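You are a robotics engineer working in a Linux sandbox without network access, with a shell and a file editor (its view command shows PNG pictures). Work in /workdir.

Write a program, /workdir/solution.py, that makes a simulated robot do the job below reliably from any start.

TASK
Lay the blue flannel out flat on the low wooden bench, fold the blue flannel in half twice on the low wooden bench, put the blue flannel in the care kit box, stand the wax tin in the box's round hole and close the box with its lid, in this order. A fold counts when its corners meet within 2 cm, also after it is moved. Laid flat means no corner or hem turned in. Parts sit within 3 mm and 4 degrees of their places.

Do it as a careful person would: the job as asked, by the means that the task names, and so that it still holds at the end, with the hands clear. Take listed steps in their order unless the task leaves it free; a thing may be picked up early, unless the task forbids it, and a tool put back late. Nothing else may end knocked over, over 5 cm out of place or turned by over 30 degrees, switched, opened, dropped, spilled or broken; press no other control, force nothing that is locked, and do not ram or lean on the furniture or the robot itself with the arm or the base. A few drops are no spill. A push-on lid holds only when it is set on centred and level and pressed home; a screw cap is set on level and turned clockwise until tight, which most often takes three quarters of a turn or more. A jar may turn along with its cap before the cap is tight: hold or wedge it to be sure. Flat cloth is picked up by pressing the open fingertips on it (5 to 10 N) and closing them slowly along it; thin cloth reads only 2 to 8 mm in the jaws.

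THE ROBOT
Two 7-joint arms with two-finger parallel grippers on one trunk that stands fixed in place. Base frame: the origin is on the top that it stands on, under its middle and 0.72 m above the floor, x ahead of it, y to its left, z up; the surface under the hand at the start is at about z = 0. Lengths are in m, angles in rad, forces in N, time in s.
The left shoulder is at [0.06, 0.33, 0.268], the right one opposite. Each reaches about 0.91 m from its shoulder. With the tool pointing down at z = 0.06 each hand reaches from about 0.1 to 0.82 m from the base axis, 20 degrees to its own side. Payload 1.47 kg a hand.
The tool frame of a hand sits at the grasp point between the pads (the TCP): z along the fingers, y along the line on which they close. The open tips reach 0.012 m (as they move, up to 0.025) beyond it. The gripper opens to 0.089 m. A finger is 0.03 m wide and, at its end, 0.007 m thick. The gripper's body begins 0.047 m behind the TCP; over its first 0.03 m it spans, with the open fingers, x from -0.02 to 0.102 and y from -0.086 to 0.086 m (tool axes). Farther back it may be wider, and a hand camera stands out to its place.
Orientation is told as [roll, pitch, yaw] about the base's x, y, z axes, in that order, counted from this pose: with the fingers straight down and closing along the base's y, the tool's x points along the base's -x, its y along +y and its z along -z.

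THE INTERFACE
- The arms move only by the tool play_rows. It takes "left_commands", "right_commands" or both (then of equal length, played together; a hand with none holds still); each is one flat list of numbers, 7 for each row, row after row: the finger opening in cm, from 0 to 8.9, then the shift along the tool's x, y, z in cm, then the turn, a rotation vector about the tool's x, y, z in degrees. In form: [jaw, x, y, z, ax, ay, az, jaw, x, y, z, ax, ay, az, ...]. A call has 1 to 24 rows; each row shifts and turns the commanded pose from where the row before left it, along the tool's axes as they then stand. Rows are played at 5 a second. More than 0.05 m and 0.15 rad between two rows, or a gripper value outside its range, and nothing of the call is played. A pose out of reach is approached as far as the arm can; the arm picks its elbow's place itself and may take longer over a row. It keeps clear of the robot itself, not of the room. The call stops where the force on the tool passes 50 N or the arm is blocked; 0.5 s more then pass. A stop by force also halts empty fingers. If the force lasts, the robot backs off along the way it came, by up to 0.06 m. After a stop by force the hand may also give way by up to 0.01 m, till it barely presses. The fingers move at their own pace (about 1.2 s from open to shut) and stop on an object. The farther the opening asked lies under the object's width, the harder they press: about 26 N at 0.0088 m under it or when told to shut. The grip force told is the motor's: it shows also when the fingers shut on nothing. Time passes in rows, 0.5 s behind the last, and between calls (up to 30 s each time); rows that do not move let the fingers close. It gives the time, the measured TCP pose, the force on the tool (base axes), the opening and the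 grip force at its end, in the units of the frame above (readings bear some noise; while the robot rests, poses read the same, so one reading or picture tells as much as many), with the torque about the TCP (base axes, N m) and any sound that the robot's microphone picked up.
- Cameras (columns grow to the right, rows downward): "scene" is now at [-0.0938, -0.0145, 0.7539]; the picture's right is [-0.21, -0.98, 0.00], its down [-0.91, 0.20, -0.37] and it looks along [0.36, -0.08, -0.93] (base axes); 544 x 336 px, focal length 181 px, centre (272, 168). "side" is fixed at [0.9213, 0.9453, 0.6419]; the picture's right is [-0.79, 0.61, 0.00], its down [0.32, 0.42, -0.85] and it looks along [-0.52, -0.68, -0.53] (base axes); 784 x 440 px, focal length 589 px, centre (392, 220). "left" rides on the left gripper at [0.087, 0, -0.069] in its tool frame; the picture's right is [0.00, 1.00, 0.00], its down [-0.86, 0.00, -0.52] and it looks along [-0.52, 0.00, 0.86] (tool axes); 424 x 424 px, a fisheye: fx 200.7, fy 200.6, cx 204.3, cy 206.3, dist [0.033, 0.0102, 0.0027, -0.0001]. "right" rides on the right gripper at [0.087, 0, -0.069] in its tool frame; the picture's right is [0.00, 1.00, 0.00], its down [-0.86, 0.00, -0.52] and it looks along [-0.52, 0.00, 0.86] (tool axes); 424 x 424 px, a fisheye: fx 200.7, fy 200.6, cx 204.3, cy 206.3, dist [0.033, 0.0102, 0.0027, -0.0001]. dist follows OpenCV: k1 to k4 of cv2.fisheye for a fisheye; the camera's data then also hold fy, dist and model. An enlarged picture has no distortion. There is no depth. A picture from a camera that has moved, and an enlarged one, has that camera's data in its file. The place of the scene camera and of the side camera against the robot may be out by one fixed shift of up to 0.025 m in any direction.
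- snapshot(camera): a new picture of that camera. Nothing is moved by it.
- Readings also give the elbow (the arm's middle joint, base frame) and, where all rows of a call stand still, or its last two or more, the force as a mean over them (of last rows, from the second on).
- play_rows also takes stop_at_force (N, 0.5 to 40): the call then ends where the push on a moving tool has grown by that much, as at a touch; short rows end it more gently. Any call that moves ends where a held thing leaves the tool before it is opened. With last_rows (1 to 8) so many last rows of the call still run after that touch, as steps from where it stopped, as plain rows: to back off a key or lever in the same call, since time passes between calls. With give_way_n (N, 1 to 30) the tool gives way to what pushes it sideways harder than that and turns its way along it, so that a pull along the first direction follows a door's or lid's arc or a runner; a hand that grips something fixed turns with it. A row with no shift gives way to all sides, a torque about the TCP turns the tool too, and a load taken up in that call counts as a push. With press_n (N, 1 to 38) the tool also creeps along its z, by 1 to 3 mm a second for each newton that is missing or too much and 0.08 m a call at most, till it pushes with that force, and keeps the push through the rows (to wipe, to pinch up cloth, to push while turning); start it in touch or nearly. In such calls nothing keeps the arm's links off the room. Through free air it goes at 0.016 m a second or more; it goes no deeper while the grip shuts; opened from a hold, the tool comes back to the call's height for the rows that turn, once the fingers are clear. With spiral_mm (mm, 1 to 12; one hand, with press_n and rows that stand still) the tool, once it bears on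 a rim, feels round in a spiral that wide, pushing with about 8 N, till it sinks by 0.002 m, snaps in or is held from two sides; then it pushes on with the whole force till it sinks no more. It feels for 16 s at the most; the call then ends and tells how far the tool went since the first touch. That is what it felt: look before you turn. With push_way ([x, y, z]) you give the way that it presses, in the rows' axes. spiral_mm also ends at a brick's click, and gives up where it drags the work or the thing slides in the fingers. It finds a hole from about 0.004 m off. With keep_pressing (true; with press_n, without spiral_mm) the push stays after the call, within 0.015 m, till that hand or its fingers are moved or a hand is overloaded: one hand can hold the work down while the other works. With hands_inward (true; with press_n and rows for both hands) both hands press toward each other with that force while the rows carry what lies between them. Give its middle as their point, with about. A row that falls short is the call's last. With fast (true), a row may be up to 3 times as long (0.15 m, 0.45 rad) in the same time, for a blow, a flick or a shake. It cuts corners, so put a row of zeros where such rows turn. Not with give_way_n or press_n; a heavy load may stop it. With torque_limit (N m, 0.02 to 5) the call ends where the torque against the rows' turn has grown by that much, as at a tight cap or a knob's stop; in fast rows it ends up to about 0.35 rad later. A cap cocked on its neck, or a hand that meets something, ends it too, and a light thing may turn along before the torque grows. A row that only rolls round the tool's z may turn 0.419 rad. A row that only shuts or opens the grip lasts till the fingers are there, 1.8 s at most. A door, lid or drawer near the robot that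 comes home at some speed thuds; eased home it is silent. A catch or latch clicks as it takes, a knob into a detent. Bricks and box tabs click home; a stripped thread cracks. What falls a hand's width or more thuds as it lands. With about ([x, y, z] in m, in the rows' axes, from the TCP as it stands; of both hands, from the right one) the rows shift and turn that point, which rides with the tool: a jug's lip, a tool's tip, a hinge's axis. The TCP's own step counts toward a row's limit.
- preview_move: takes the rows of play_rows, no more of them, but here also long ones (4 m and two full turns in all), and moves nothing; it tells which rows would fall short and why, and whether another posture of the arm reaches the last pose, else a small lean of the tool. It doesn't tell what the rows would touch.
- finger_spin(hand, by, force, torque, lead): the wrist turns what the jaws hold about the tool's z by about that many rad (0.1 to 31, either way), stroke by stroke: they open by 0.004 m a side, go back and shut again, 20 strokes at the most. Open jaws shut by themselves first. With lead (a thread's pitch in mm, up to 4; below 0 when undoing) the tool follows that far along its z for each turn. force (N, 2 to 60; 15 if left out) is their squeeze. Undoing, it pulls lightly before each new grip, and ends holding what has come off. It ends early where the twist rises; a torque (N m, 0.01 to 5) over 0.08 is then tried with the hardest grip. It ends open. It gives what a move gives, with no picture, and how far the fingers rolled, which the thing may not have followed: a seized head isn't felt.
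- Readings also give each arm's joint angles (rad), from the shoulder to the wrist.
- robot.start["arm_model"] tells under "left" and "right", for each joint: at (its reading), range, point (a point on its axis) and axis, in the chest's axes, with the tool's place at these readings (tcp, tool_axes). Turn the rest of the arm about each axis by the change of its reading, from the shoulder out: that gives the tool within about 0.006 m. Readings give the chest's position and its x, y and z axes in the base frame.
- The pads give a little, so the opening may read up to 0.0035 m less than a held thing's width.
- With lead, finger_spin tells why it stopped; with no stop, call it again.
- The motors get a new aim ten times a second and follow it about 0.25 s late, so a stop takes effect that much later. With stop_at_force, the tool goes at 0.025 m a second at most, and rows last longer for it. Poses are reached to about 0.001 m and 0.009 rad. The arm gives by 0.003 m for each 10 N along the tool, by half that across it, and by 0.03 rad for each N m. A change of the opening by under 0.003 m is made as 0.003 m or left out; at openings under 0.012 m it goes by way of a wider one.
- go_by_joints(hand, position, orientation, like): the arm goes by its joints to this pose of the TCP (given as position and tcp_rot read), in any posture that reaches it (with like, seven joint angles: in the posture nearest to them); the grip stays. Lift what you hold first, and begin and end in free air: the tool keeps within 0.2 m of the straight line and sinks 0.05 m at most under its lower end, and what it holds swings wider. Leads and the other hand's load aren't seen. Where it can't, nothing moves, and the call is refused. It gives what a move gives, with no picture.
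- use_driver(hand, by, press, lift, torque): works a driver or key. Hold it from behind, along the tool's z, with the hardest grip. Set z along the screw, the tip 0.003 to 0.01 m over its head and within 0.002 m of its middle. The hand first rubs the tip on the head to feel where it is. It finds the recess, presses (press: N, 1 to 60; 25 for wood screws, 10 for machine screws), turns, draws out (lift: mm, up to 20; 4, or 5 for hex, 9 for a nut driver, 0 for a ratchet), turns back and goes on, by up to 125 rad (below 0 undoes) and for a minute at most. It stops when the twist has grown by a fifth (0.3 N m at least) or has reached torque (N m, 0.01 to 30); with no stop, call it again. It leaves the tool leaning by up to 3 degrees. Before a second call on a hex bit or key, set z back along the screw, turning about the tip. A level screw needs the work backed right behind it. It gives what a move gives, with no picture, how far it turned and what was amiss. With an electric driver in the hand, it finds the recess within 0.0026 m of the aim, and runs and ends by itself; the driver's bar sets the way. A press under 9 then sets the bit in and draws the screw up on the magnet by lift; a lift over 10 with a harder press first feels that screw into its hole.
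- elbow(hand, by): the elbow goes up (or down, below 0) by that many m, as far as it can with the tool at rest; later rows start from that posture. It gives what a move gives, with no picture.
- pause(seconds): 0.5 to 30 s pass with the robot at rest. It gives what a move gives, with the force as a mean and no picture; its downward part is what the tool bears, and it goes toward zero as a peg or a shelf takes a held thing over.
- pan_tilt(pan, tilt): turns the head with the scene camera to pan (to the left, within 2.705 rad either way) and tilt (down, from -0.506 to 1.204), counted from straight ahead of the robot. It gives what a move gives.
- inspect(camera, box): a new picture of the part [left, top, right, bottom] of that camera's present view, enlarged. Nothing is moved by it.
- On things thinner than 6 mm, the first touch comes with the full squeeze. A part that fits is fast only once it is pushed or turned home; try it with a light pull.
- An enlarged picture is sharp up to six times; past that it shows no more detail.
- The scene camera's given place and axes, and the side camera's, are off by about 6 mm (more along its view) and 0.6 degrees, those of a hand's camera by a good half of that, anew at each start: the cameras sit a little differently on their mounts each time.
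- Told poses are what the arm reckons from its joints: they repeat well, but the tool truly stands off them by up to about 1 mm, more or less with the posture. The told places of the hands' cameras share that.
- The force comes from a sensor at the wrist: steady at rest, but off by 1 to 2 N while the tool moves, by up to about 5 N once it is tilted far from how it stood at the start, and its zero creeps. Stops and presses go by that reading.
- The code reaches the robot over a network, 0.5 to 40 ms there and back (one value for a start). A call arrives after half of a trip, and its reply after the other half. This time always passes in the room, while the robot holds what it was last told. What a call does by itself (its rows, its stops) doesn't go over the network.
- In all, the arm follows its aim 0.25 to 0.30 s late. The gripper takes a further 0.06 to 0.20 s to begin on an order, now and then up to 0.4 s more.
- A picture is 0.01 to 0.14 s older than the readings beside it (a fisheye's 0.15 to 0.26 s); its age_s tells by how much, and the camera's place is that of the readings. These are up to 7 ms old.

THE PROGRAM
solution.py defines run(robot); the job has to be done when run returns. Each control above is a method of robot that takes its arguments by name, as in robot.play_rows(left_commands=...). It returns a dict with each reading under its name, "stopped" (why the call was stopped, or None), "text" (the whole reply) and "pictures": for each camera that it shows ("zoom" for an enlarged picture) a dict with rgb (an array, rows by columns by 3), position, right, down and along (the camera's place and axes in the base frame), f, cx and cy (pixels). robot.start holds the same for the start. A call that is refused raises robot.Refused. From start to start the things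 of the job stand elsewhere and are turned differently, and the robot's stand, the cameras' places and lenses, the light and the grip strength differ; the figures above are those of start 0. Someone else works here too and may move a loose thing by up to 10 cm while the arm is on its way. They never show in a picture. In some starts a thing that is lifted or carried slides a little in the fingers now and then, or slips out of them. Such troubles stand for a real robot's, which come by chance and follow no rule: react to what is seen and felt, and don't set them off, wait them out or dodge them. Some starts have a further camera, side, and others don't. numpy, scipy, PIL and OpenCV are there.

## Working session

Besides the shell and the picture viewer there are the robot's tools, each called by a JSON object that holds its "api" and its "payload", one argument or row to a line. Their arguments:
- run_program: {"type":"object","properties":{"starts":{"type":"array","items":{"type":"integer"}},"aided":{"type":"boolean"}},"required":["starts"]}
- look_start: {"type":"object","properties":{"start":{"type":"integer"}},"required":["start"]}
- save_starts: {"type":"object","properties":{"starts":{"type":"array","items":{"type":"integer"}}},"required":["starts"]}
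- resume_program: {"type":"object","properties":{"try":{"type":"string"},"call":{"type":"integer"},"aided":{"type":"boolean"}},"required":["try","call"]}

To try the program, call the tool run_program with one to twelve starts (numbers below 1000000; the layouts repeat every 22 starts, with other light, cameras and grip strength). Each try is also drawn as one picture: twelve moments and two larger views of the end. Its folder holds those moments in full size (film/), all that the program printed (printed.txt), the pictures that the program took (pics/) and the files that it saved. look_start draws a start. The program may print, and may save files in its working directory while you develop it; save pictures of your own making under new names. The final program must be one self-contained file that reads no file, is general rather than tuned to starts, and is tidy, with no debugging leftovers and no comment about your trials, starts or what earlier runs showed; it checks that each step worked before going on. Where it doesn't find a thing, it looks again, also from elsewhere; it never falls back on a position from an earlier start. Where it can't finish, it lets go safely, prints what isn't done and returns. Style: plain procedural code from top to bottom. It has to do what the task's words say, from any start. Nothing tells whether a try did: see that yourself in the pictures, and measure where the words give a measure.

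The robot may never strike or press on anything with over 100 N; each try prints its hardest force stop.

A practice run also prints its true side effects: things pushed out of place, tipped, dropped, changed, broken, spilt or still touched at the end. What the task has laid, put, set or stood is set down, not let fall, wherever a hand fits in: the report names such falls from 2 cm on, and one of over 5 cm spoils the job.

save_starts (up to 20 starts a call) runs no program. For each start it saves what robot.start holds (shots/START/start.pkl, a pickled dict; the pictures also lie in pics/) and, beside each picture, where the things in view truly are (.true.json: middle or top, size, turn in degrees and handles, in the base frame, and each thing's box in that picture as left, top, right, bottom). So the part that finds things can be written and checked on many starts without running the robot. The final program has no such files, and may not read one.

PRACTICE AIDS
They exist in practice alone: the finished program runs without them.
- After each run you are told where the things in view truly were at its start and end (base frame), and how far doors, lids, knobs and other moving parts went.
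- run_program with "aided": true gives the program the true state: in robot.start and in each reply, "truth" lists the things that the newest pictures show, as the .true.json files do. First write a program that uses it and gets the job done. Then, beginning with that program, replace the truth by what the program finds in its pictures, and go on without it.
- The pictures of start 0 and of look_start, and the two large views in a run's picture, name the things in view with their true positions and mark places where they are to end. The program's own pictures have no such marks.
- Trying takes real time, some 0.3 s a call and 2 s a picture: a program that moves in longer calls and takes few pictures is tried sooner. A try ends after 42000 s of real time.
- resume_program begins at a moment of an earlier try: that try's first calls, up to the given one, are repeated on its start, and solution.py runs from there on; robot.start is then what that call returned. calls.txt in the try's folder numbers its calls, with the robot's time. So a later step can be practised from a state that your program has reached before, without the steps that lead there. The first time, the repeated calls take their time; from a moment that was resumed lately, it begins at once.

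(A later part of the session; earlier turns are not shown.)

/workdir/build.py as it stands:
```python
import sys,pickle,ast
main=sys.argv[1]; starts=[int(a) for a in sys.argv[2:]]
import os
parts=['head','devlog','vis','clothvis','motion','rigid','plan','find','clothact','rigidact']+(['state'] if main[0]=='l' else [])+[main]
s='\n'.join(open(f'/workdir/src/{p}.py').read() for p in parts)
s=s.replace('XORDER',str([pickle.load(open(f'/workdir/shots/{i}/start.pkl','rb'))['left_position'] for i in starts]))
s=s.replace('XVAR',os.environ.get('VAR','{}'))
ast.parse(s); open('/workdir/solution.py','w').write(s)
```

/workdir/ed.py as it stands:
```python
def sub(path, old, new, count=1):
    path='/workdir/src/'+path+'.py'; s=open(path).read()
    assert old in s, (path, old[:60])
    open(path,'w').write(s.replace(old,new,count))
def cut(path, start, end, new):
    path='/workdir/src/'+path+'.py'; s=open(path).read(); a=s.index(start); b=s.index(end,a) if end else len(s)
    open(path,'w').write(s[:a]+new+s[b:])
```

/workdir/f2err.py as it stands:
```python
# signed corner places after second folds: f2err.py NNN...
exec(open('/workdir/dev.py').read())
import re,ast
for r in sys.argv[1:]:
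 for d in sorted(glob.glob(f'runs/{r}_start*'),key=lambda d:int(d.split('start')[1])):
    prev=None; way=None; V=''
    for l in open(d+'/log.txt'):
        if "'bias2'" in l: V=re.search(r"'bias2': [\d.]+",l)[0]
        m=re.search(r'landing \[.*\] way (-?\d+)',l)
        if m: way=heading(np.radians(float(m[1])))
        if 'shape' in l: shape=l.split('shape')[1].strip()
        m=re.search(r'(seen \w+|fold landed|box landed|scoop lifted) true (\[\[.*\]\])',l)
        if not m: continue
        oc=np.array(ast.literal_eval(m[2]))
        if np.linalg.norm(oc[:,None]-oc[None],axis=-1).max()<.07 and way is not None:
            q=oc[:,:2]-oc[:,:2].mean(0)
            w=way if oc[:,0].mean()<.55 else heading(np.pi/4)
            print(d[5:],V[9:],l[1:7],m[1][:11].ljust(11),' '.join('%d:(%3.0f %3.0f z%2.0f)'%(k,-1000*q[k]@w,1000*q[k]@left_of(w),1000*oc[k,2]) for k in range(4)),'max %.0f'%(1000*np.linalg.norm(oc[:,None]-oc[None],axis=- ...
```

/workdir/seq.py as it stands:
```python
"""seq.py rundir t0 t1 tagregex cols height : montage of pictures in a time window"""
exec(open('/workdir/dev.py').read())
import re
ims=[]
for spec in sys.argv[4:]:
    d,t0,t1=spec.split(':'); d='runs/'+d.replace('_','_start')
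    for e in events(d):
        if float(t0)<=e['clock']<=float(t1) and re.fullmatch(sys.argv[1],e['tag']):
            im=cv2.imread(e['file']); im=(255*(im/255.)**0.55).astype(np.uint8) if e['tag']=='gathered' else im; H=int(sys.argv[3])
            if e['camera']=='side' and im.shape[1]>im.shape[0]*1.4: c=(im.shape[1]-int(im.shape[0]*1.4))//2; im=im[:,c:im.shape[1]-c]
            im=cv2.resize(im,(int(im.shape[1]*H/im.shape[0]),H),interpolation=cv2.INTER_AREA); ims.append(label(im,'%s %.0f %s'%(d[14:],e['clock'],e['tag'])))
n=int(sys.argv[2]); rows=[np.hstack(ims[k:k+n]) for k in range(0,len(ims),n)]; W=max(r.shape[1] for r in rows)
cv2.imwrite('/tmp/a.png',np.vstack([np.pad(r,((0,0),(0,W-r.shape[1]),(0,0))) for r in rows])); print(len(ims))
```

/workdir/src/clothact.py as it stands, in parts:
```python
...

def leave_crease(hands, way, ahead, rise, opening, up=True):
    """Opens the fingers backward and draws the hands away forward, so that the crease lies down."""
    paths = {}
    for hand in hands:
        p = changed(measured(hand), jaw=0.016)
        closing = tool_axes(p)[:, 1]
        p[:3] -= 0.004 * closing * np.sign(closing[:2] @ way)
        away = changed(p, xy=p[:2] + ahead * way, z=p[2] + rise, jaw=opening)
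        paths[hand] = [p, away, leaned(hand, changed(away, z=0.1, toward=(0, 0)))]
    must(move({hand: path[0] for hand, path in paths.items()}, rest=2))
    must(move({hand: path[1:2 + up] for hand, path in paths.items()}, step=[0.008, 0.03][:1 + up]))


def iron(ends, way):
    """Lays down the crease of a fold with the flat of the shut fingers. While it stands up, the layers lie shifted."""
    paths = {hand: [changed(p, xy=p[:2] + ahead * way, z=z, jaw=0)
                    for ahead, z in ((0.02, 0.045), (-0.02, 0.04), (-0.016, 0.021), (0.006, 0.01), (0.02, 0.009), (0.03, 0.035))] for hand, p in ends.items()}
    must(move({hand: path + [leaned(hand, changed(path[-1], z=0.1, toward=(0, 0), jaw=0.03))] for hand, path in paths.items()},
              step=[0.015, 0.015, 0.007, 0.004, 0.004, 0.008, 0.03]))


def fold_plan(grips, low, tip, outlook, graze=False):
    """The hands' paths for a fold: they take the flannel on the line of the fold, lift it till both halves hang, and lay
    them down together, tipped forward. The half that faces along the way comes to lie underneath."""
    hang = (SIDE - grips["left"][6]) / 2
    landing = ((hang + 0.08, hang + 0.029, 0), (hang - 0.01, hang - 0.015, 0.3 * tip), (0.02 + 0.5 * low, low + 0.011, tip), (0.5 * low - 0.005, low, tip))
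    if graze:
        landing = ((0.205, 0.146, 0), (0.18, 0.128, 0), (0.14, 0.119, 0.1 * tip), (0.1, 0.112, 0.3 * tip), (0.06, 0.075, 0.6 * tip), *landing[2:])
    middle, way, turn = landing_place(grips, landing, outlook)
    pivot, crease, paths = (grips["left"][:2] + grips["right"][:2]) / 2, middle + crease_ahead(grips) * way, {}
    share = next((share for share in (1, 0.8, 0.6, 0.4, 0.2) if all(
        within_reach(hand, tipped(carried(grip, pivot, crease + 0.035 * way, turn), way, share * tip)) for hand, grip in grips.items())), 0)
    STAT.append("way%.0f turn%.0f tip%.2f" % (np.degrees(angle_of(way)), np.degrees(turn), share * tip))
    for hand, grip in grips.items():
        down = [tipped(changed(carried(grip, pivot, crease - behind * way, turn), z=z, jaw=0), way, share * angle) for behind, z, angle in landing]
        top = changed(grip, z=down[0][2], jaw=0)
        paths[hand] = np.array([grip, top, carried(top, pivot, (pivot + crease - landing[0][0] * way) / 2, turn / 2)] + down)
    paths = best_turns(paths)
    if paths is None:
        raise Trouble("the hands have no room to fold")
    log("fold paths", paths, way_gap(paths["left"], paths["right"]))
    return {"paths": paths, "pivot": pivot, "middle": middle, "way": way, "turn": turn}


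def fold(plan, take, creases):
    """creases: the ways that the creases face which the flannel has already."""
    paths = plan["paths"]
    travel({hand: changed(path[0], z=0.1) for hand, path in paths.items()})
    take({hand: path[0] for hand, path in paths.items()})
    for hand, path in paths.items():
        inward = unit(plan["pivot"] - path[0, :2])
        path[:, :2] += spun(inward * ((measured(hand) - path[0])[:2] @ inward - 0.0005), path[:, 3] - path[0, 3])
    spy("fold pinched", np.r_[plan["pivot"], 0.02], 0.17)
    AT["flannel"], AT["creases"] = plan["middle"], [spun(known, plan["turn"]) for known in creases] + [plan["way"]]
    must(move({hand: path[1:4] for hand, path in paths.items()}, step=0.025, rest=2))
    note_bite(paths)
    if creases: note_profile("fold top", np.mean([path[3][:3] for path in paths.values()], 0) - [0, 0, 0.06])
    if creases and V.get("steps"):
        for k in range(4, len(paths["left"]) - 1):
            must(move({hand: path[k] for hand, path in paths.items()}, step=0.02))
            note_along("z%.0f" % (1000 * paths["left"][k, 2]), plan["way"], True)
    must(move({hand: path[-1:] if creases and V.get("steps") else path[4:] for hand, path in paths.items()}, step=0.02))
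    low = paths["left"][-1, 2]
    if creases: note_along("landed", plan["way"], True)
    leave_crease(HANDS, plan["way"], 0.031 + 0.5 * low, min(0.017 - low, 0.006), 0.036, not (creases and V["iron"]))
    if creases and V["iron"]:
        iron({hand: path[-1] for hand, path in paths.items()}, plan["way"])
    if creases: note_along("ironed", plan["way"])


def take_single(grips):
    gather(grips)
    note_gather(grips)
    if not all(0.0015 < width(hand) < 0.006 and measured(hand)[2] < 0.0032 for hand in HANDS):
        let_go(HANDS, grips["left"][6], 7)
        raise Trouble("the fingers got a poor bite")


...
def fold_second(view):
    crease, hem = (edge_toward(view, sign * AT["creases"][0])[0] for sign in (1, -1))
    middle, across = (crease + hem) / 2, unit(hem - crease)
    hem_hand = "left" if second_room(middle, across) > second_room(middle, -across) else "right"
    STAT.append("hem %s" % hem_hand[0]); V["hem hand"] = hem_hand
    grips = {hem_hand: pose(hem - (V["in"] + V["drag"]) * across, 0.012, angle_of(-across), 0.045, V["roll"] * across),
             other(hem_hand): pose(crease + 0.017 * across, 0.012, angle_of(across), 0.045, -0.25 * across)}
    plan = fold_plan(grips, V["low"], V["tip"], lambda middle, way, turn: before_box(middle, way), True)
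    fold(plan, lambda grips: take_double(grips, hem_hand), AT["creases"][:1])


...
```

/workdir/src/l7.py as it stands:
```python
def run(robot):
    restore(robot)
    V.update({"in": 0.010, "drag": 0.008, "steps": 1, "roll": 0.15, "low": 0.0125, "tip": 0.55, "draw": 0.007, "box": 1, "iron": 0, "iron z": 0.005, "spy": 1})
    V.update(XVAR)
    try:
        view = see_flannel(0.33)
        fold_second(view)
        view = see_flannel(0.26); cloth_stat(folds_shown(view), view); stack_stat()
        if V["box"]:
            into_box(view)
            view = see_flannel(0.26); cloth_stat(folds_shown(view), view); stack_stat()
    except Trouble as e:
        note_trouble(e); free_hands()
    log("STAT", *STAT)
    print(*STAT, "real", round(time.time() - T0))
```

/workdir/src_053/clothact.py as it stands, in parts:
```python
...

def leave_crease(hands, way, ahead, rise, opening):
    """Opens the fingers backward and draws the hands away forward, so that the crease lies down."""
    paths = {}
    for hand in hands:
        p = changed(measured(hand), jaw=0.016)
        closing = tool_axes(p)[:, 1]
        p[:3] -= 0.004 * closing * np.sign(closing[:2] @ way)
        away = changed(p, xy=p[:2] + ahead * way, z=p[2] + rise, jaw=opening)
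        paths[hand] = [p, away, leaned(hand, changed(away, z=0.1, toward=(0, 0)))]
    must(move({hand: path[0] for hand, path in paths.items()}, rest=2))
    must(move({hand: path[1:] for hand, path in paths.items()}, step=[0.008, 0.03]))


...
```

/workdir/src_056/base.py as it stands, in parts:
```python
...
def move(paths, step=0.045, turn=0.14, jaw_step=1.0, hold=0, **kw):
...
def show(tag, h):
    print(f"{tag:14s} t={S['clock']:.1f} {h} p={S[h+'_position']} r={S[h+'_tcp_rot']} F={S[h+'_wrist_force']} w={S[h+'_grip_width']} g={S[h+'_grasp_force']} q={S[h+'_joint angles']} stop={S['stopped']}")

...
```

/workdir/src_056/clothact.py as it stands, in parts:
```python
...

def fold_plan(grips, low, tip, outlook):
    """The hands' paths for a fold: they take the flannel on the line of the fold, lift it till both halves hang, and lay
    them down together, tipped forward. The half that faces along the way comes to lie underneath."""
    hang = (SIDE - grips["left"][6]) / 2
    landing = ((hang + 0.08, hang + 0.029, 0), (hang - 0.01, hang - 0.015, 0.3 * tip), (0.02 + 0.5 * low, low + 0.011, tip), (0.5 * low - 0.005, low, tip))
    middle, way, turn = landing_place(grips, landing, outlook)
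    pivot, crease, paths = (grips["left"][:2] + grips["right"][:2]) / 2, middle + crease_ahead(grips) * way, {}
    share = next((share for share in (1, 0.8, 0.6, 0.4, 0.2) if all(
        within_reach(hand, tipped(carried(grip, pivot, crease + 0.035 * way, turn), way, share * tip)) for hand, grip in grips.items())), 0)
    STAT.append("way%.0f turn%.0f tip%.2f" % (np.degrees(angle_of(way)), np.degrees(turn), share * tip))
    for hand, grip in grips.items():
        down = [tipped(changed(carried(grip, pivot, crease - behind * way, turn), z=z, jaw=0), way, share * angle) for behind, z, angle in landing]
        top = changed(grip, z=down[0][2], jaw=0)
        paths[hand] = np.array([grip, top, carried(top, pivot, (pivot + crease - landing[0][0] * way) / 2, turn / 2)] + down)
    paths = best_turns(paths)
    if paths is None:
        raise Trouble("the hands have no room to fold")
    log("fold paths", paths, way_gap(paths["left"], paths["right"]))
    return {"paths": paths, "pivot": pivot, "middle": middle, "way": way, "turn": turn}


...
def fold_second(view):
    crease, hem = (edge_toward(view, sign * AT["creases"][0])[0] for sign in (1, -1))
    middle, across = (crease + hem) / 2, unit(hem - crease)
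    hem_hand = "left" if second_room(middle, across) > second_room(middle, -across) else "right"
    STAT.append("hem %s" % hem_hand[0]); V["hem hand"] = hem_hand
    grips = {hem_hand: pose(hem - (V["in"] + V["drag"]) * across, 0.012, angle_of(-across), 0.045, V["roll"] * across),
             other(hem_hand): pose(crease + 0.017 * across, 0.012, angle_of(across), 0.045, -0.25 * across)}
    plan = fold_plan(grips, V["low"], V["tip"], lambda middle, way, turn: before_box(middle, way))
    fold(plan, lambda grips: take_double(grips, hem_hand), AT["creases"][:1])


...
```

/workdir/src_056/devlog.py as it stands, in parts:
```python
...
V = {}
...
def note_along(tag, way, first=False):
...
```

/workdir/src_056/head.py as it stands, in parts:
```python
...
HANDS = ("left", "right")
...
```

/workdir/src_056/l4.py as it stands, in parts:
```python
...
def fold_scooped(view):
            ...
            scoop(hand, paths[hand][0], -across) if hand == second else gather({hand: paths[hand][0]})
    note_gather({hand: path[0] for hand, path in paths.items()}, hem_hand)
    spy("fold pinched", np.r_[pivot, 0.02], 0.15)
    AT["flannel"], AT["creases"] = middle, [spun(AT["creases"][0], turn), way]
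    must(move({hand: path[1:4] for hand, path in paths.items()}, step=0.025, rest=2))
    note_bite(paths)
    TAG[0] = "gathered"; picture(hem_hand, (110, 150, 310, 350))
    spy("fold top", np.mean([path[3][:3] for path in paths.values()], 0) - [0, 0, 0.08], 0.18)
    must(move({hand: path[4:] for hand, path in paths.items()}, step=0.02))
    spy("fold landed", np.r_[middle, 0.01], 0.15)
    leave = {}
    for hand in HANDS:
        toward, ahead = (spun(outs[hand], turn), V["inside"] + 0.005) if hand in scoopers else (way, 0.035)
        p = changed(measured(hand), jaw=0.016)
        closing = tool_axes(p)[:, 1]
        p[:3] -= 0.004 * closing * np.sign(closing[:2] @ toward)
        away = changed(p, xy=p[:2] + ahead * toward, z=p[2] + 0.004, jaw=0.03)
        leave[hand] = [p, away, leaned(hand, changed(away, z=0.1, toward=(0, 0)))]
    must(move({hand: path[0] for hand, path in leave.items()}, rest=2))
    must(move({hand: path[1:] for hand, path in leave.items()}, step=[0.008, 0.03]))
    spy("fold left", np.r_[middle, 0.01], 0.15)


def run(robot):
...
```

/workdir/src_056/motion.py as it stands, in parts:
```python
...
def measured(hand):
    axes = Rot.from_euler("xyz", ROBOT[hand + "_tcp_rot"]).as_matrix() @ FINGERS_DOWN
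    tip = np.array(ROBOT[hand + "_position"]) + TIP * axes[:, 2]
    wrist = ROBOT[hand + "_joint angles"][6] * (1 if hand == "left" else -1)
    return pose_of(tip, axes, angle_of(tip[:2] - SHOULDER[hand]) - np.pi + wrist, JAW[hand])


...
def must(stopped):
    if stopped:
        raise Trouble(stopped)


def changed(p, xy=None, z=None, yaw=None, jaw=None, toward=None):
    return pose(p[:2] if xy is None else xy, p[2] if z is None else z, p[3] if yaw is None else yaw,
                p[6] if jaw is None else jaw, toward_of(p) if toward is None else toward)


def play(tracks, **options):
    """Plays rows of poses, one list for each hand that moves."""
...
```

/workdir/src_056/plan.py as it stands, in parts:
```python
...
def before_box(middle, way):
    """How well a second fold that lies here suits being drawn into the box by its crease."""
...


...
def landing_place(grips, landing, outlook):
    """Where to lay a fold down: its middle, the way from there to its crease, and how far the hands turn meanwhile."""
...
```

View /tmp/a.png

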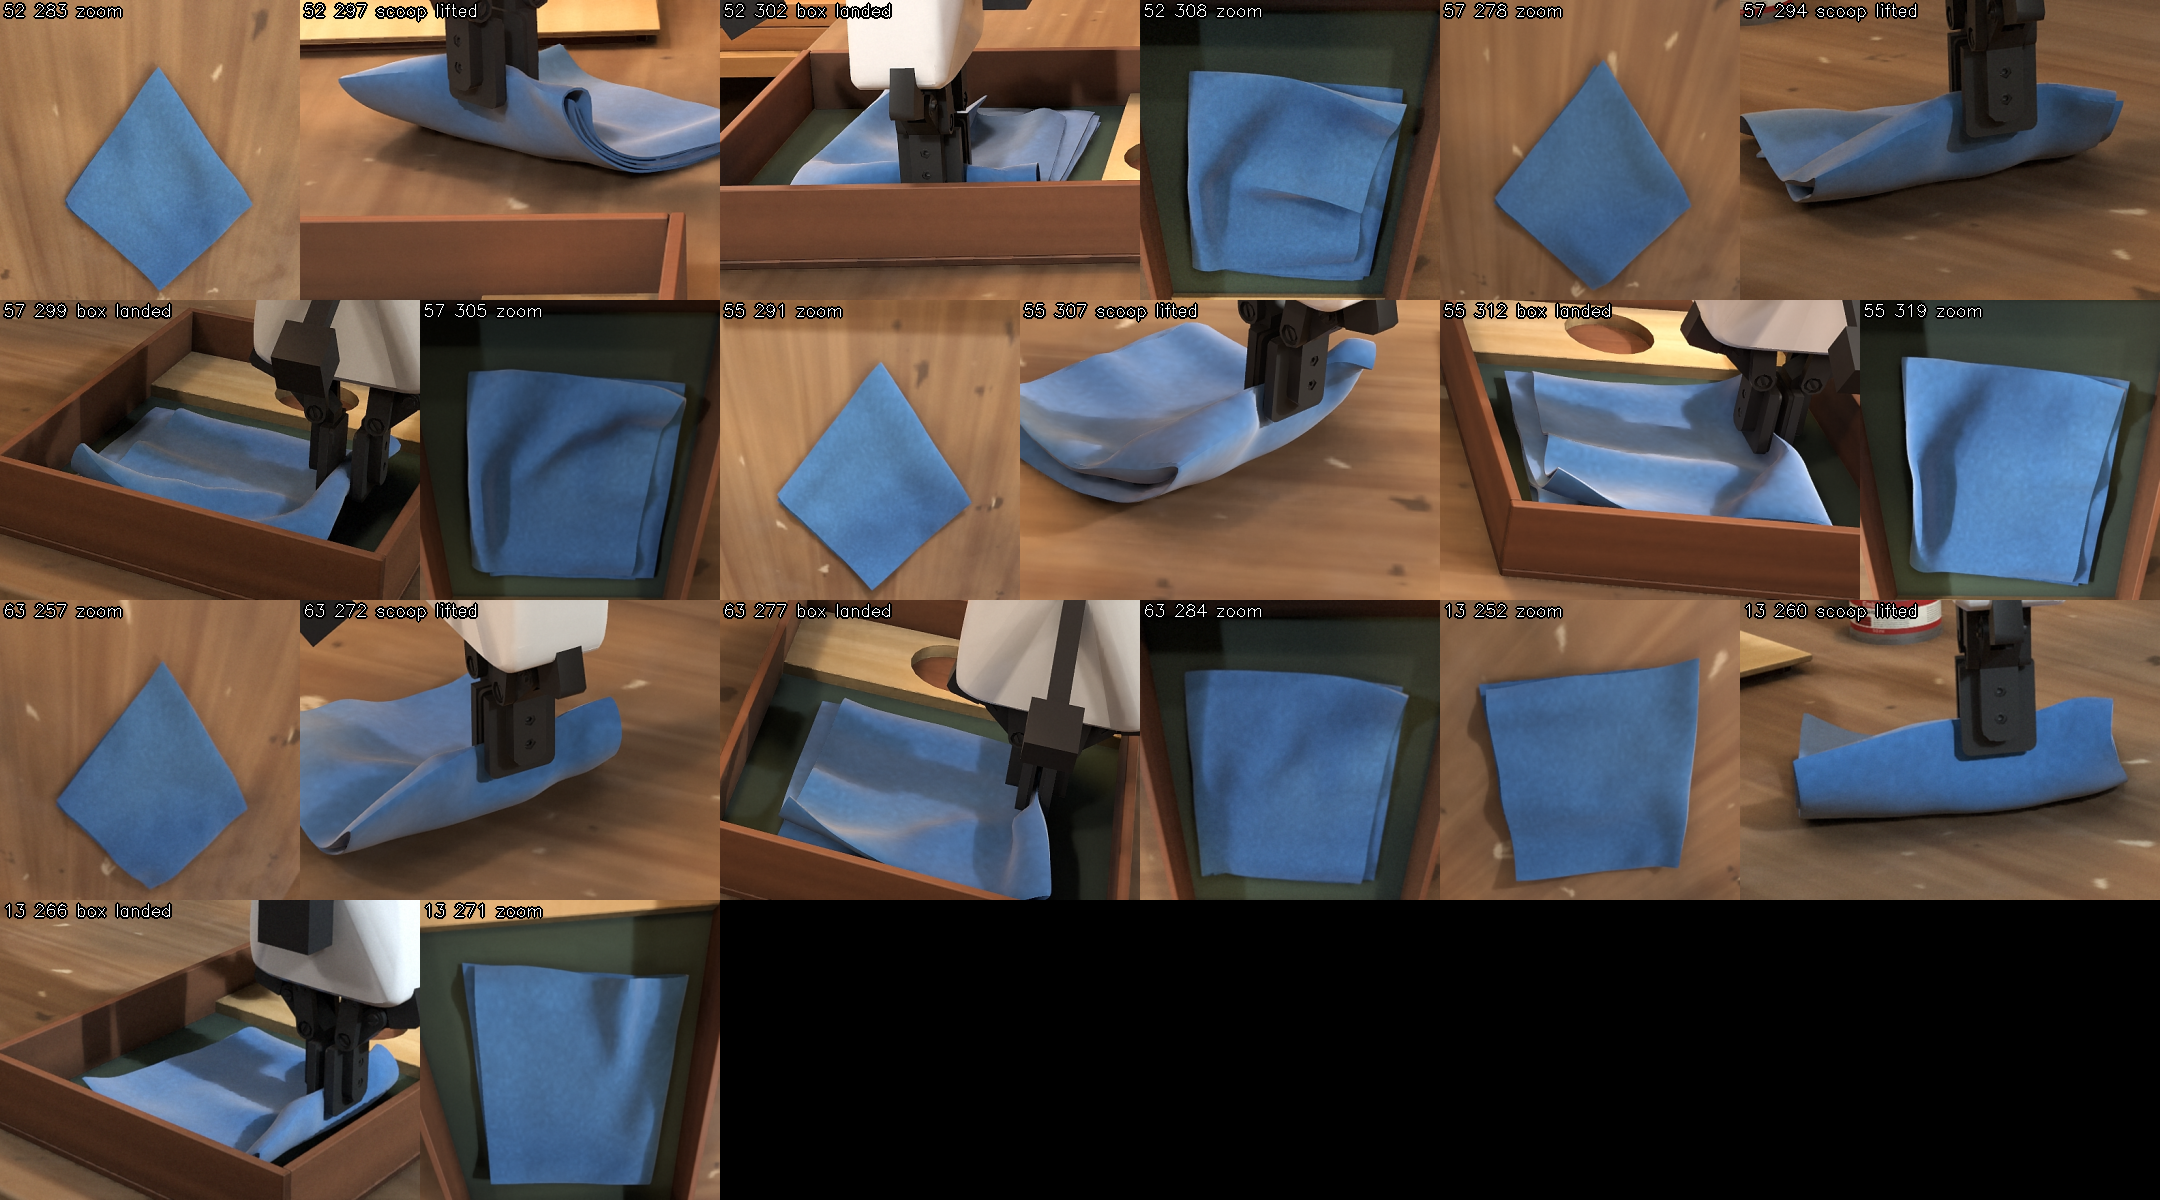

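```bash
cd /workdir && cat > /tmp/e.py <<'EOF'
from ed import *
cut('clothact','def iron(ends, way):','def fold_plan(','')
sub('clothact','''def leave_crease(hands, way, ahead, rise, opening, up=True):''','''def leave_crease(hands, way, ahead, rise, opening):''')
sub('clothact','''path[1:2 + up] for hand, path in paths.items()}, step=[0.008, 0.03][:1 + up]))''','''path[1:] for hand, path in paths.items()}, step=[0.008, 0.03]))''')
sub('clothact','''def fold_plan(grips, low, tip, outlook, graze=False):''','''def fold_plan(grips, low, tip, outlook):''')
cut('clothact','    if graze:','    middle, way, turn = landing_place(','')
sub('clothact','''before_box(middle, way), True)''','''before_box(middle, way))''')
cut('clothact','    if creases and V.get("steps"):','def take_single','''    must(move({hand: path[4:] for hand, path in paths.items()}, step=0.02))
    if creases: note_along("landed", plan["way"], True)
    if creases and V["rub"]:
        down = {hand: changed(path[-1], z=0.0075) for hand, path in paths.items()}
        play({hand: [p] * 4 for hand, p in down.items()}, press_n=V["rub n"])
        note_along("pressed", plan["way"]); show("pressed")
        down = {hand: measured(hand) for hand in HANDS}
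        play({hand: list(np.linspace(p, changed(p, xy=p[:2] + V["rub"] * plan["way"]), 7)) for hand, p in down.items()}, press_n=V["rub n"])
        note_along("rubbed", plan["way"]); show("rubbed")
    low = paths["left"][-1, 2]
    leave_crease(HANDS, plan["way"], 0.031 + 0.5 * low, 0.017 - low, 0.036)
    if creases: note_along("left", plan["way"])


''')
sub('l7','''"steps": 1,''','''"rub": 0.018, "rub n": 3,''')
EOF
PYTHONPATH=. python3 /tmp/e.py && python3 build.py l7
```

```text
(no output)
```

{"api": "resume_program", "payload": {
  "try": "048_start13",
  "call": 145,
  "aided": true
}}

```text
start 13: the program ran to its end; ended at 280 s after 50 calls; force stops 0; side effects: none; picture: runs/058_start13/film.png
truly, at the start (base frame, m): blue flannel middle [0.359, 0.099, 0.017], its own corners [[0.329, 0.005, 0.008], [0.42, 0.082, 0.002], [0.388, 0.195, 0.003], [0.251, 0.062, 0.002]], 28% lying open; low wooden bench top [0.297, 0.17, 0.0], turned 45.0 degrees; care kit box inside top [0.711, 0.23, 0.005], turned 45.0 degrees; red wax tin middle [0.126, -0.011, 0.016], turned 74.0 degrees; maple box lid middle [0.22, -0.223, 0.018], turned 43.0 degrees
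truly, at the end (base frame, m): blue flannel middle [0.712, 0.234, 0.009], its own corners [[0.612, 0.242, 0.009], [0.617, 0.24, 0.008], [0.612, 0.245, 0.007], [0.618, 0.246, 0.012]], 26% lying open; low wooden bench top [0.297, 0.17, 0.0], turned 45.0 degrees; care kit box inside top [0.711, 0.23, 0.005], turned 45.0 degrees; red wax tin middle [0.126, -0.011, 0.016], turned 74.0 degrees; maple box lid middle [0.22, -0.223, 0.018], turned 43.0 degrees; care kit box middle [0.686, 0.254, 0.022], turned 45.0 degrees
hem l way13 turn-22 tip0.55 l4.4/r3.6 sym133,-131,-133,129 l4.4/r3.6 
    top [133 131 132 123] 
    landed [136 133 118 131] z29 F1.1 
    pressed [137 133 118 131] z25 F2.7 
    rubbed [124 121 106 117] z24 F6.5 
    left [125 122 107 119] z22 F-0.3 
 257s s2 a0.27 [17] o0.26 z22: 0(6 2 z2) 1(4 -3 z1) 2(-11 2 z1) 3(1 -1 z8) l3.6 l3.2 l3.2 
 280s s2 a0.26 [8] o0.26 z23: 0(3 1 z9) 1(1 -4 z8) 2(1 3 z7) 3(-4 -0 z12) real 773
```

```bash
cd /workdir && python3 seq.py 'iron [a-z0-9]*|fold top hand' 5 400 058_13:0:999 057_13:0:999; cp /tmp/a.png /tmp/b.png; python3 seq.py 'iron side [a-z0-9]*' 4 330 058_13:0:999 057_13:0:999; grep -E "pressed (l|r)|rubbed (l|r)" runs/058_start13/log.txt | cut -c1-150
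```

```text
13
11
[ 245.3   416] pressed left [ 0.4491  0.1003  0.0076 -1.2966 -0.2797  0.4998  0.    ] F [0.5, 0.2, 2.7] w 0.0048 27.9 q [-0.12, 0.616, 0.49, 1.92, 0.1
[ 245.3   416] pressed right [ 0.4751 -0.0108  0.0069 -4.5507  0.1283  0.5817  0.    ] F [-0.7, 0.1, 4.0] w 0.0036 27.3 q [0.391, 0.836, 0.122, 1.429,
[ 247.3   454] rubbed left [ 0.4633  0.1025  0.0062 -1.2966 -0.2801  0.5049  0.    ] F [-2.9, -0.4, 6.5] w 0.0048 27.7 q [-0.112, 0.658, 0.475, 1.854,
[ 247.3   454] rubbed right [ 0.4896 -0.0057  0.0069 -4.5501  0.1274  0.5866  0.    ] F [-5.2, -1.2, 9.2] w 0.0036 27.9 q [0.391, 0.899, 0.119, 1.319,
```

View /tmp/b.png

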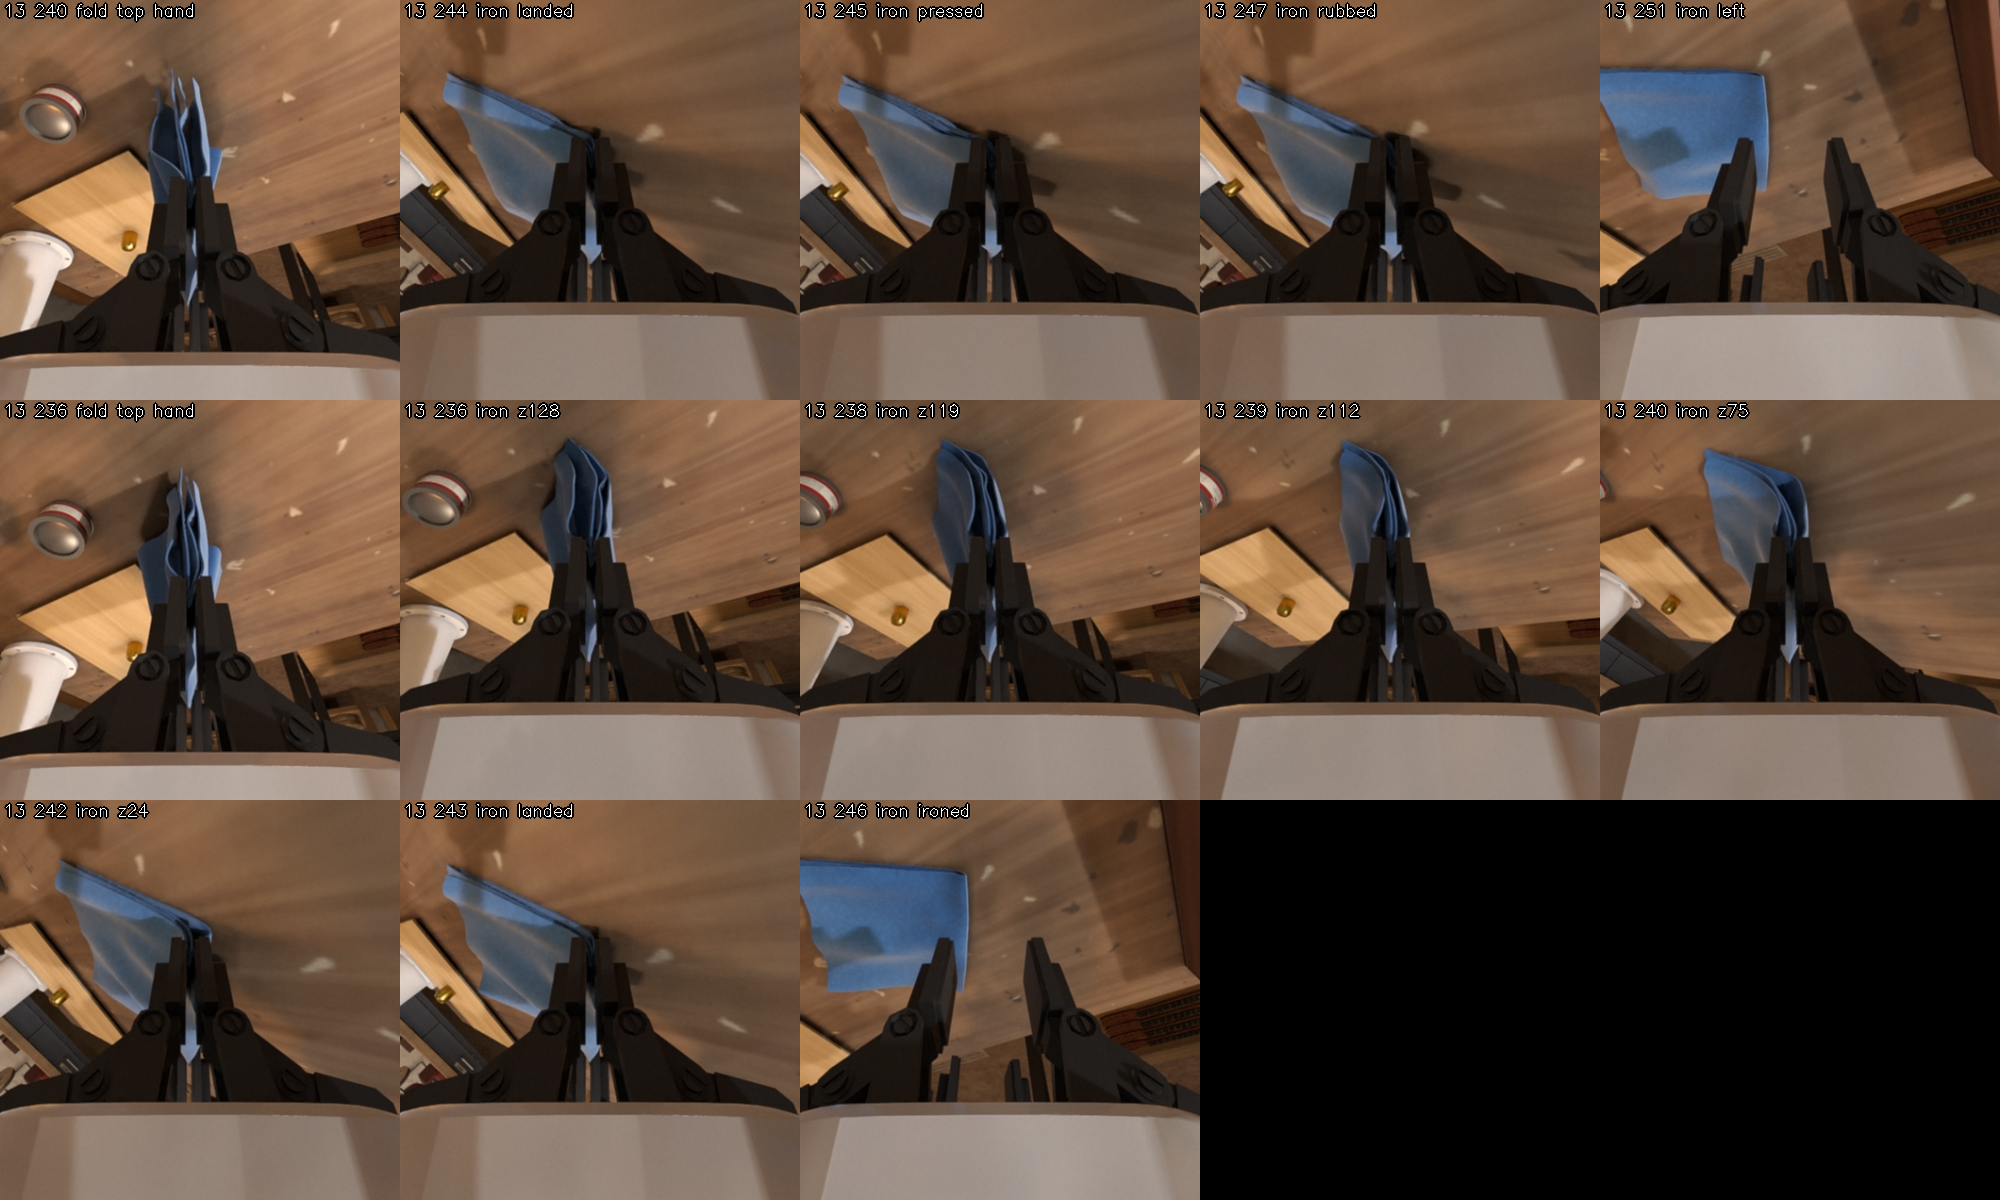

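```bash
cd /workdir && python3 f2err.py 046 047 048 053 055 056 057 058 | grep -B1 -A3 "scoop" | cut -c1-170
```

```text
046_start7 0.0  256.0 seen 2      0:(  4   2 z 3) 1:(  0  -2 z 2) 2:( -6  -1 z 1) 3:(  1   1 z 6) max 10 542] rect 0.153 0.158 gap 0.0032
046_start7 0.0  271.5 scoop lifte 0:(  5   2 z 3) 1:(  1  -2 z 2) 2:( -4  -0 z 1) 3:( -2   0 z 7) max 10 
046_start7 0.0  276.8 box landed  0:(  5   1 z 9) 1:(  1  -2 z 8) 2:(  2   3 z 6) 3:( -8  -1 z12) max 13 
046_start7 0.0  282.8 seen 2      0:(  5   0 z 9) 1:(  1  -2 z 8) 2:(  1   2 z 6) 3:( -7  -1 z12) max 12 482] rect 0.150 0.151 gap 0.0025
046_start7 0.0  295.9 seen 2      0:(  4  -0 z 9) 1:( -0  -3 z 8) 2:(  1   2 z 6) 3:( -5   2 z10) max 9 494] rect 0.152 0.153 gap 0.0049
--
046_start15 0.0  351.2 seen 2      0:(  7   3 z 1) 1:(  5 -10 z 1) 2:( -5  -3 z 1) 3:( -7   9 z 4) max 23 581] rect 0.160 0.160 gap 0.0093
046_start15 0.0  367.1 scoop lifte 0:(  8   3 z 1) 1:(  6 -10 z 1) 2:( -6  -2 z 1) 3:( -8   8 z 5) max 23 
046_start15 0.0  372.3 box landed  0:(  7   1 z 9) 1:(  2  -5 z 8) 2:( -1   4 z 7) 3:( -8   0 z14) max 16 
046_start15 0.0  378.8 seen 2      0:(  7   1 z 9) 1:(  2  -5 z 8) 2:( -1   4 z 7) 3:( -8   0 z14) max 16 505] rect 0.148 0.153 gap 0.0033
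046_start15 0.0  391.6 seen 2      0:(  6   0 z 9) 1:(  2  -5 z 8) 2:( -1   3 z 7) 3:( -8   2 z12) max 15 515] rect 0.150 0.154 gap 0.0037
--
046_start17 0.0  293.0 seen 2      0:(  0   4 z 1) 1:(  8 -11 z 2) 2:( -8  -1 z 1) 3:(  0   8 z 3) max 20 573] rect 0.158 0.159 gap 0.0063
046_start17 0.0  308.3 scoop lifte 0:( -1   4 z 2) 1:(  8 -11 z 3) 2:( -7   1 z 1) 3:( -0   6 z 3) max 19 
046_start17 0.0  313.7 box landed  0:( -3   3 z 8) 1:(  6  -8 z 8) 2:( -3   3 z 6) 3:( -1   2 z11) max 14 
046_start17 0.0  319.8 seen 2      0:( -3   3 z 8) 1:(  6  -8 z 8) 2:( -3   3 z 6) 3:( -1   2 z11) max 14 485] rect 0.152 0.157 gap 0.0067
046_start17 0.0  332.8 seen 2      0:( -3   2 z 8) 1:(  6  -8 z 8) 2:( -3   2 z 6) 3:(  0   4 z 9) max 14 493] rect 0.152 0.158 gap 0.0062
--
047_start8   311.5 seen 2      0:(  4   3 z 1) 1:(  2  -5 z 2) 2:( -6  -1 z 1) 3:(  0   2 z 7) max 10 558] rect 0.154 0.159 gap 0.0025
047_start8   325.8 scoop lifte 0:(  6   3 z 1) 1:(  5  -6 z 1) 2:( -5  -0 z 1) 3:( -7   4 z 7) max 17 
047_start8   331.2 box landed  0:(  5   4 z 8) 1:(  3  -2 z 7) 2:( -1   4 z 7) 3:( -8  -6 z13) max 18 
047_start16   285.5 fold landed 0:(  8   2 z 1) 1:(  6  -9 z 1) 2:(-16   6 z 1) 3:(  2   1 z 7) max 27 
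047_start16   295.0 seen 2      0:(  8   1 z 1) 1:(  7  -9 z 1) 2:(-16   7 z 1) 3:(  2   1 z 7) max 28 581] rect 0.157 0.158 gap 0.0045
047_start16   308.3 seen 2      0:(  8   1 z 1) 1:(  7  -9 z 1) 2:(-16   6 z 1) 3:(  1   2 z 5) max 28 544] rect 0.157 0.157 gap 0.0052
047_start16   324.7 scoop lifte 0:(  8   2 z 1) 1:(  7  -9 z 1) 2:(-13   6 z 1) 3:( -2   1 z 7) max 25 
047_start16   329.9 box landed  0:(  8   2 z 7) 1:(  6  -4 z 6) 2:( -7   6 z 7) 3:( -6  -4 z12) max 16 
048_start1   251.0 fold landed 0:(  9   1 z 2) 1:(  7  -7 z 1) 2:(-13   2 z 1) 3:( -3   5 z 6) max 22 
048_start1   262.1 seen None   0:(  9   1 z 2) 1:(  6  -7 z 1) 2:(-14   2 z 1) 3:( -1   5 z 6) max 23 584] rect 0.157 0.161 gap 0.0036
--
048_start19   245.3 seen 2      0:(  7   2 z 2) 1:(  4  -6 z 1) 2:(-11   3 z 2) 3:(  0   1 z 7) max 18 554] rect 0.155 0.158 gap 0.0029
048_start19   259.6 scoop lifte 0:(  7   1 z 2) 1:(  5  -6 z 1) 2:(-10   4 z 2) 3:( -1   1 z 8) max 18 
048_start19   264.8 box landed  0:(  4   2 z 8) 1:(  1  -4 z 7) 2:( -2   2 z 7) 3:( -3  -0 z13) max 9 
048_start19   271.1 seen 2      0:(  3   2 z 8) 1:(  0  -4 z 7) 2:( -2   2 z 7) 3:( -1  -1 z13) max 7 499] rect 0.151 0.151 gap 0.0024
053_start26   224.6 fold landed 0:(  9   2 z 1) 1:(  8  -9 z 1) 2:(-14   6 z 1) 3:( -3   2 z 7) max 27 
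--
053_start26   249.8 seen 2      0:(  8   1 z 1) 1:(  8 -10 z 1) 2:(-14   5 z 1) 3:( -2   3 z 5) max 27 585] rect 0.156 0.161 gap 0.0064
053_start26   266.5 scoop lifte 0:(  8   2 z 1) 1:(  9  -8 z 1) 2:(-14   5 z 1) 3:( -3   2 z 5) max 26 
053_start26   272.2 box landed  0:(  8   1 z 7) 1:(  7  -8 z 6) 2:( -7   4 z 9) 3:( -9   2 z11) max 19 
053_start26   279.7 seen 2      0:(  8   1 z 7) 1:(  7  -8 z 6) 2:( -7   4 z 9) 3:( -8   3 z11) max 20 575] rect 0.149 0.157 gap 0.0066
053_start29   251.5 fold landed 0:( 13  -2 z 2) 1:( 10  -9 z 1) 2:(-16   5 z 6) 3:( -7   6 z 7) max 30 
--
053_start31   273.9 seen 2      0:(  5   1 z 2) 1:(  4  -8 z 1) 2:( -9   5 z 1) 3:( -0   2 z 5) max 18 578] rect 0.156 0.159 gap 0.0040
053_start31   287.9 scoop lifte 0:(  5   1 z 2) 1:(  4  -8 z 1) 2:( -9   5 z 1) 3:( -0   2 z 6) max 18 
053_start31   293.2 box landed  0:(  2   1 z 9) 1:(  2  -4 z 7) 2:( -4   6 z 7) 3:(  0  -3 z13) max 11 
053_start31   300.0 seen 2      0:(  2   1 z 9) 1:(  1  -4 z 7) 2:( -4   6 z 6) 3:(  1  -3 z13) max 12 516] rect 0.153 0.153 gap 0.0061
053_start32   315.1 fold landed 0:( 12  -0 z 2) 1:( 12  -6 z 1) 2:(-17   8 z 7) 3:( -6  -2 z 8) max 32 
--
053_start35   271.4 seen 2      0:(  5   4 z 2) 1:(  5  -7 z 1) 2:(-10  -1 z 1) 3:( -0   5 z 5) max 16 565] rect 0.155 0.158 gap 0.0034
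053_start35   287.5 scoop lifte 0:(  7   4 z 2) 1:(  6  -8 z 1) 2:( -8  -2 z 1) 3:( -5   6 z 6) max 19 
053_start35   292.5 box landed  0:(  7   4 z 8) 1:(  6  -5 z 7) 2:( -2  -4 z 6) 3:(-11   5 z11) max 20 
053_start35   299.1 seen 2      0:(  7   4 z 8) 1:(  6  -5 z 7) 2:( -2  -4 z 6) 3:(-11   5 z11) max 20 539] rect 0.156 0.156 gap 0.0060
053_start36   237.5 fold landed 0:( 12   2 z 1) 1:( 11 -11 z 1) 2:(-28  10 z 3) 3:(  5   0 z 6) max 44 
--
055_start13   254.6 seen 2      0:(  5   2 z 4) 1:(  3  -3 z 2) 2:( -6  -1 z 1) 3:( -1   1 z 8) max 11 578] rect 0.158 0.158 gap 0.0051
055_start13   264.4 scoop lifte 0:(  4   2 z 3) 1:(  2  -3 z 2) 2:( -5  -1 z 1) 3:( -2   2 z 7) max 10 
055_start13   269.6 box landed  0:(  4   1 z 9) 1:(  2  -3 z 8) 2:(  2   1 z 6) 3:( -8   1 z12) max 12 
055_start13   276.9 seen 2      0:(  3   1 z10) 1:(  1  -2 z 8) 2:(  1   1 z 6) 3:( -4  -0 z13) max 9 502] rect 0.151 0.151 gap 0.0048
056_start45   265.5 seen None   0:(  7   2 z 2) 1:(  5  -8 z 1) 2:( -9   4 z 2) 3:( -3   1 z 9) max 19 595] rect 0.155 0.161 gap 0.0035
--
056_start52   283.0 seen 2      0:(  5  -2 z 3) 1:(  1   1 z 3) 2:( -3  -0 z 1) 3:( -3   1 z 5) max 8 549] rect 0.156 0.157 gap 0.0054
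056_start52   296.9 scoop lifte 0:(  7  -3 z 3) 1:(  3   1 z 2) 2:( -2   1 z 1) 3:( -7   1 z 5) max 15 
056_start52   302.0 box landed  0:(  9   2 z 8) 1:(  4   5 z 7) 2:( -4   7 z 6) 3:( -9 -14 z12) max 24 
056_start52   308.2 seen 2      0:(  9   2 z 8) 1:(  4   5 z 7) 2:( -4   7 z 6) 3:( -9 -14 z12) max 24 553] rect 0.146 0.161 gap 0.0063
056_start53   254.3 seen 2      0:(  5   3 z 1) 1:(  4  -8 z 1) 2:( -8   4 z 2) 3:( -1   2 z 7) max 17 585] rect 0.157 0.160 gap 0.0024
--
056_start55   291.2 seen 2      0:(  5   1 z 3) 1:(  4  -7 z 2) 2:( -8   3 z 2) 3:( -1   3 z 6) max 16 554] rect 0.154 0.157 gap 0.0033
056_start55   306.7 scoop lifte 0:(  6   1 z 3) 1:(  6  -7 z 2) 2:( -7   2 z 2) 3:( -6   4 z 6) max 17 
056_start55   311.9 box landed  0:(  7   1 z10) 1:(  4  -3 z 8) 2:( -2   4 z 9) 3:( -8  -2 z13) max 16 
056_start55   318.7 seen 2      0:(  6   1 z10) 1:(  4  -3 z 8) 2:( -2   4 z 9) 3:( -8  -2 z13) max 15 519] rect 0.148 0.153 gap 0.0034
056_start57   264.6 seen 2      0:(  6   1 z 3) 1:(  3  -1 z 2) 2:(-10  -0 z 1) 3:(  0   0 z 8) max 16 585] rect 0.156 0.158 gap 0.0081
056_start57   277.9 seen 2      0:(  6   1 z 3) 1:(  3  -2 z 2) 2:(-10  -1 z 1) 3:(  0   2 z 6) max 16 565] rect 0.157 0.157 gap 0.0069
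056_start57   293.5 scoop lifte 0:(  9   0 z 3) 1:(  4  -2 z 2) 2:( -7  -0 z 1) 3:( -6   2 z 7) max 16 
056_start57   298.8 box landed  0:( 10   1 z 8) 1:(  7  -1 z 6) 2:( -5   4 z 6) 3:(-12  -4 z13) max 23 
056_start57   305.0 seen None   0:( 10   1 z 8) 1:(  7  -1 z 6) 2:( -5   4 z 6) 3:(-12  -4 z13) max 23 585] rect 0.148 0.162 gap 0.0058
056_start60   303.2 seen None   0:( 10  -2 z 2) 1:(  7  -8 z 1) 2:( -9   6 z 3) 3:( -9   4 z 6) max 21 644] rect 0.153 0.165 gap 0.0076
--
056_start63   256.7 seen 2      0:(  7   0 z 2) 1:(  4  -4 z 1) 2:(-11   3 z 1) 3:(  1   1 z 7) max 19 564] rect 0.157 0.158 gap 0.0046
056_start63   271.8 scoop lifte 0:(  8   1 z 2) 1:(  5  -5 z 1) 2:(-11   3 z 2) 3:( -2   0 z 7) max 19 
056_start63   277.1 box landed  0:(  7  -1 z 8) 1:(  4  -4 z 7) 2:( -6   4 z 6) 3:( -5   1 z13) max 14 
056_start63   283.5 seen 2      0:(  7  -1 z 8) 1:(  4  -4 z 7) 2:( -6   4 z 6) 3:( -5   1 z13) max 14 583] rect 0.149 0.159 gap 0.0052
057_start13   251.6 seen None   0:(  6   4 z 2) 1:(  3  -7 z 1) 2:( -9   4 z 1) 3:( -0  -1 z 8) max 16 568] rect 0.153 0.163 gap 0.0018
057_start13   260.4 scoop lifte 0:(  5   4 z 3) 1:(  3  -6 z 2) 2:( -8   3 z 1) 3:( -1   0 z 7) max 14 
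057_start13   265.5 box landed  0:(  3   3 z 8) 1:(  2  -6 z 8) 2:(  3   1 z 7) 3:( -8   1 z11) max 13 
057_start13   271.3 seen 2      0:(  3   3 z 8) 1:(  1  -5 z 8) 2:(  2   1 z 7) 3:( -6   1 z12) max 11 517] rect 0.150 0.153 gap 0.0044
058_start13   257.1 seen 2      0:(  6   2 z 2) 1:(  4  -4 z 1) 2:(-11   2 z 1) 3:(  1  -1 z 8) max 17 554] rect 0.156 0.158 gap 0.0064
058_start13   267.6 scoop lifte 0:(  6   2 z 3) 1:(  5  -4 z 1) 2:(-11   1 z 1) 3:( -0   0 z 7) max 17 
058_start13   272.6 box landed  0:(  3   1 z 9) 1:(  1  -4 z 8) 2:(  1   3 z 7) 3:( -6   0 z12) max 10 
058_start13   279.9 seen 2      0:(  3   1 z 9) 1:(  1  -4 z 8) 2:(  1   3 z 7) 3:( -4  -0 z12) max 8 512] rect 0.152 0.152 gap 0.0047
```

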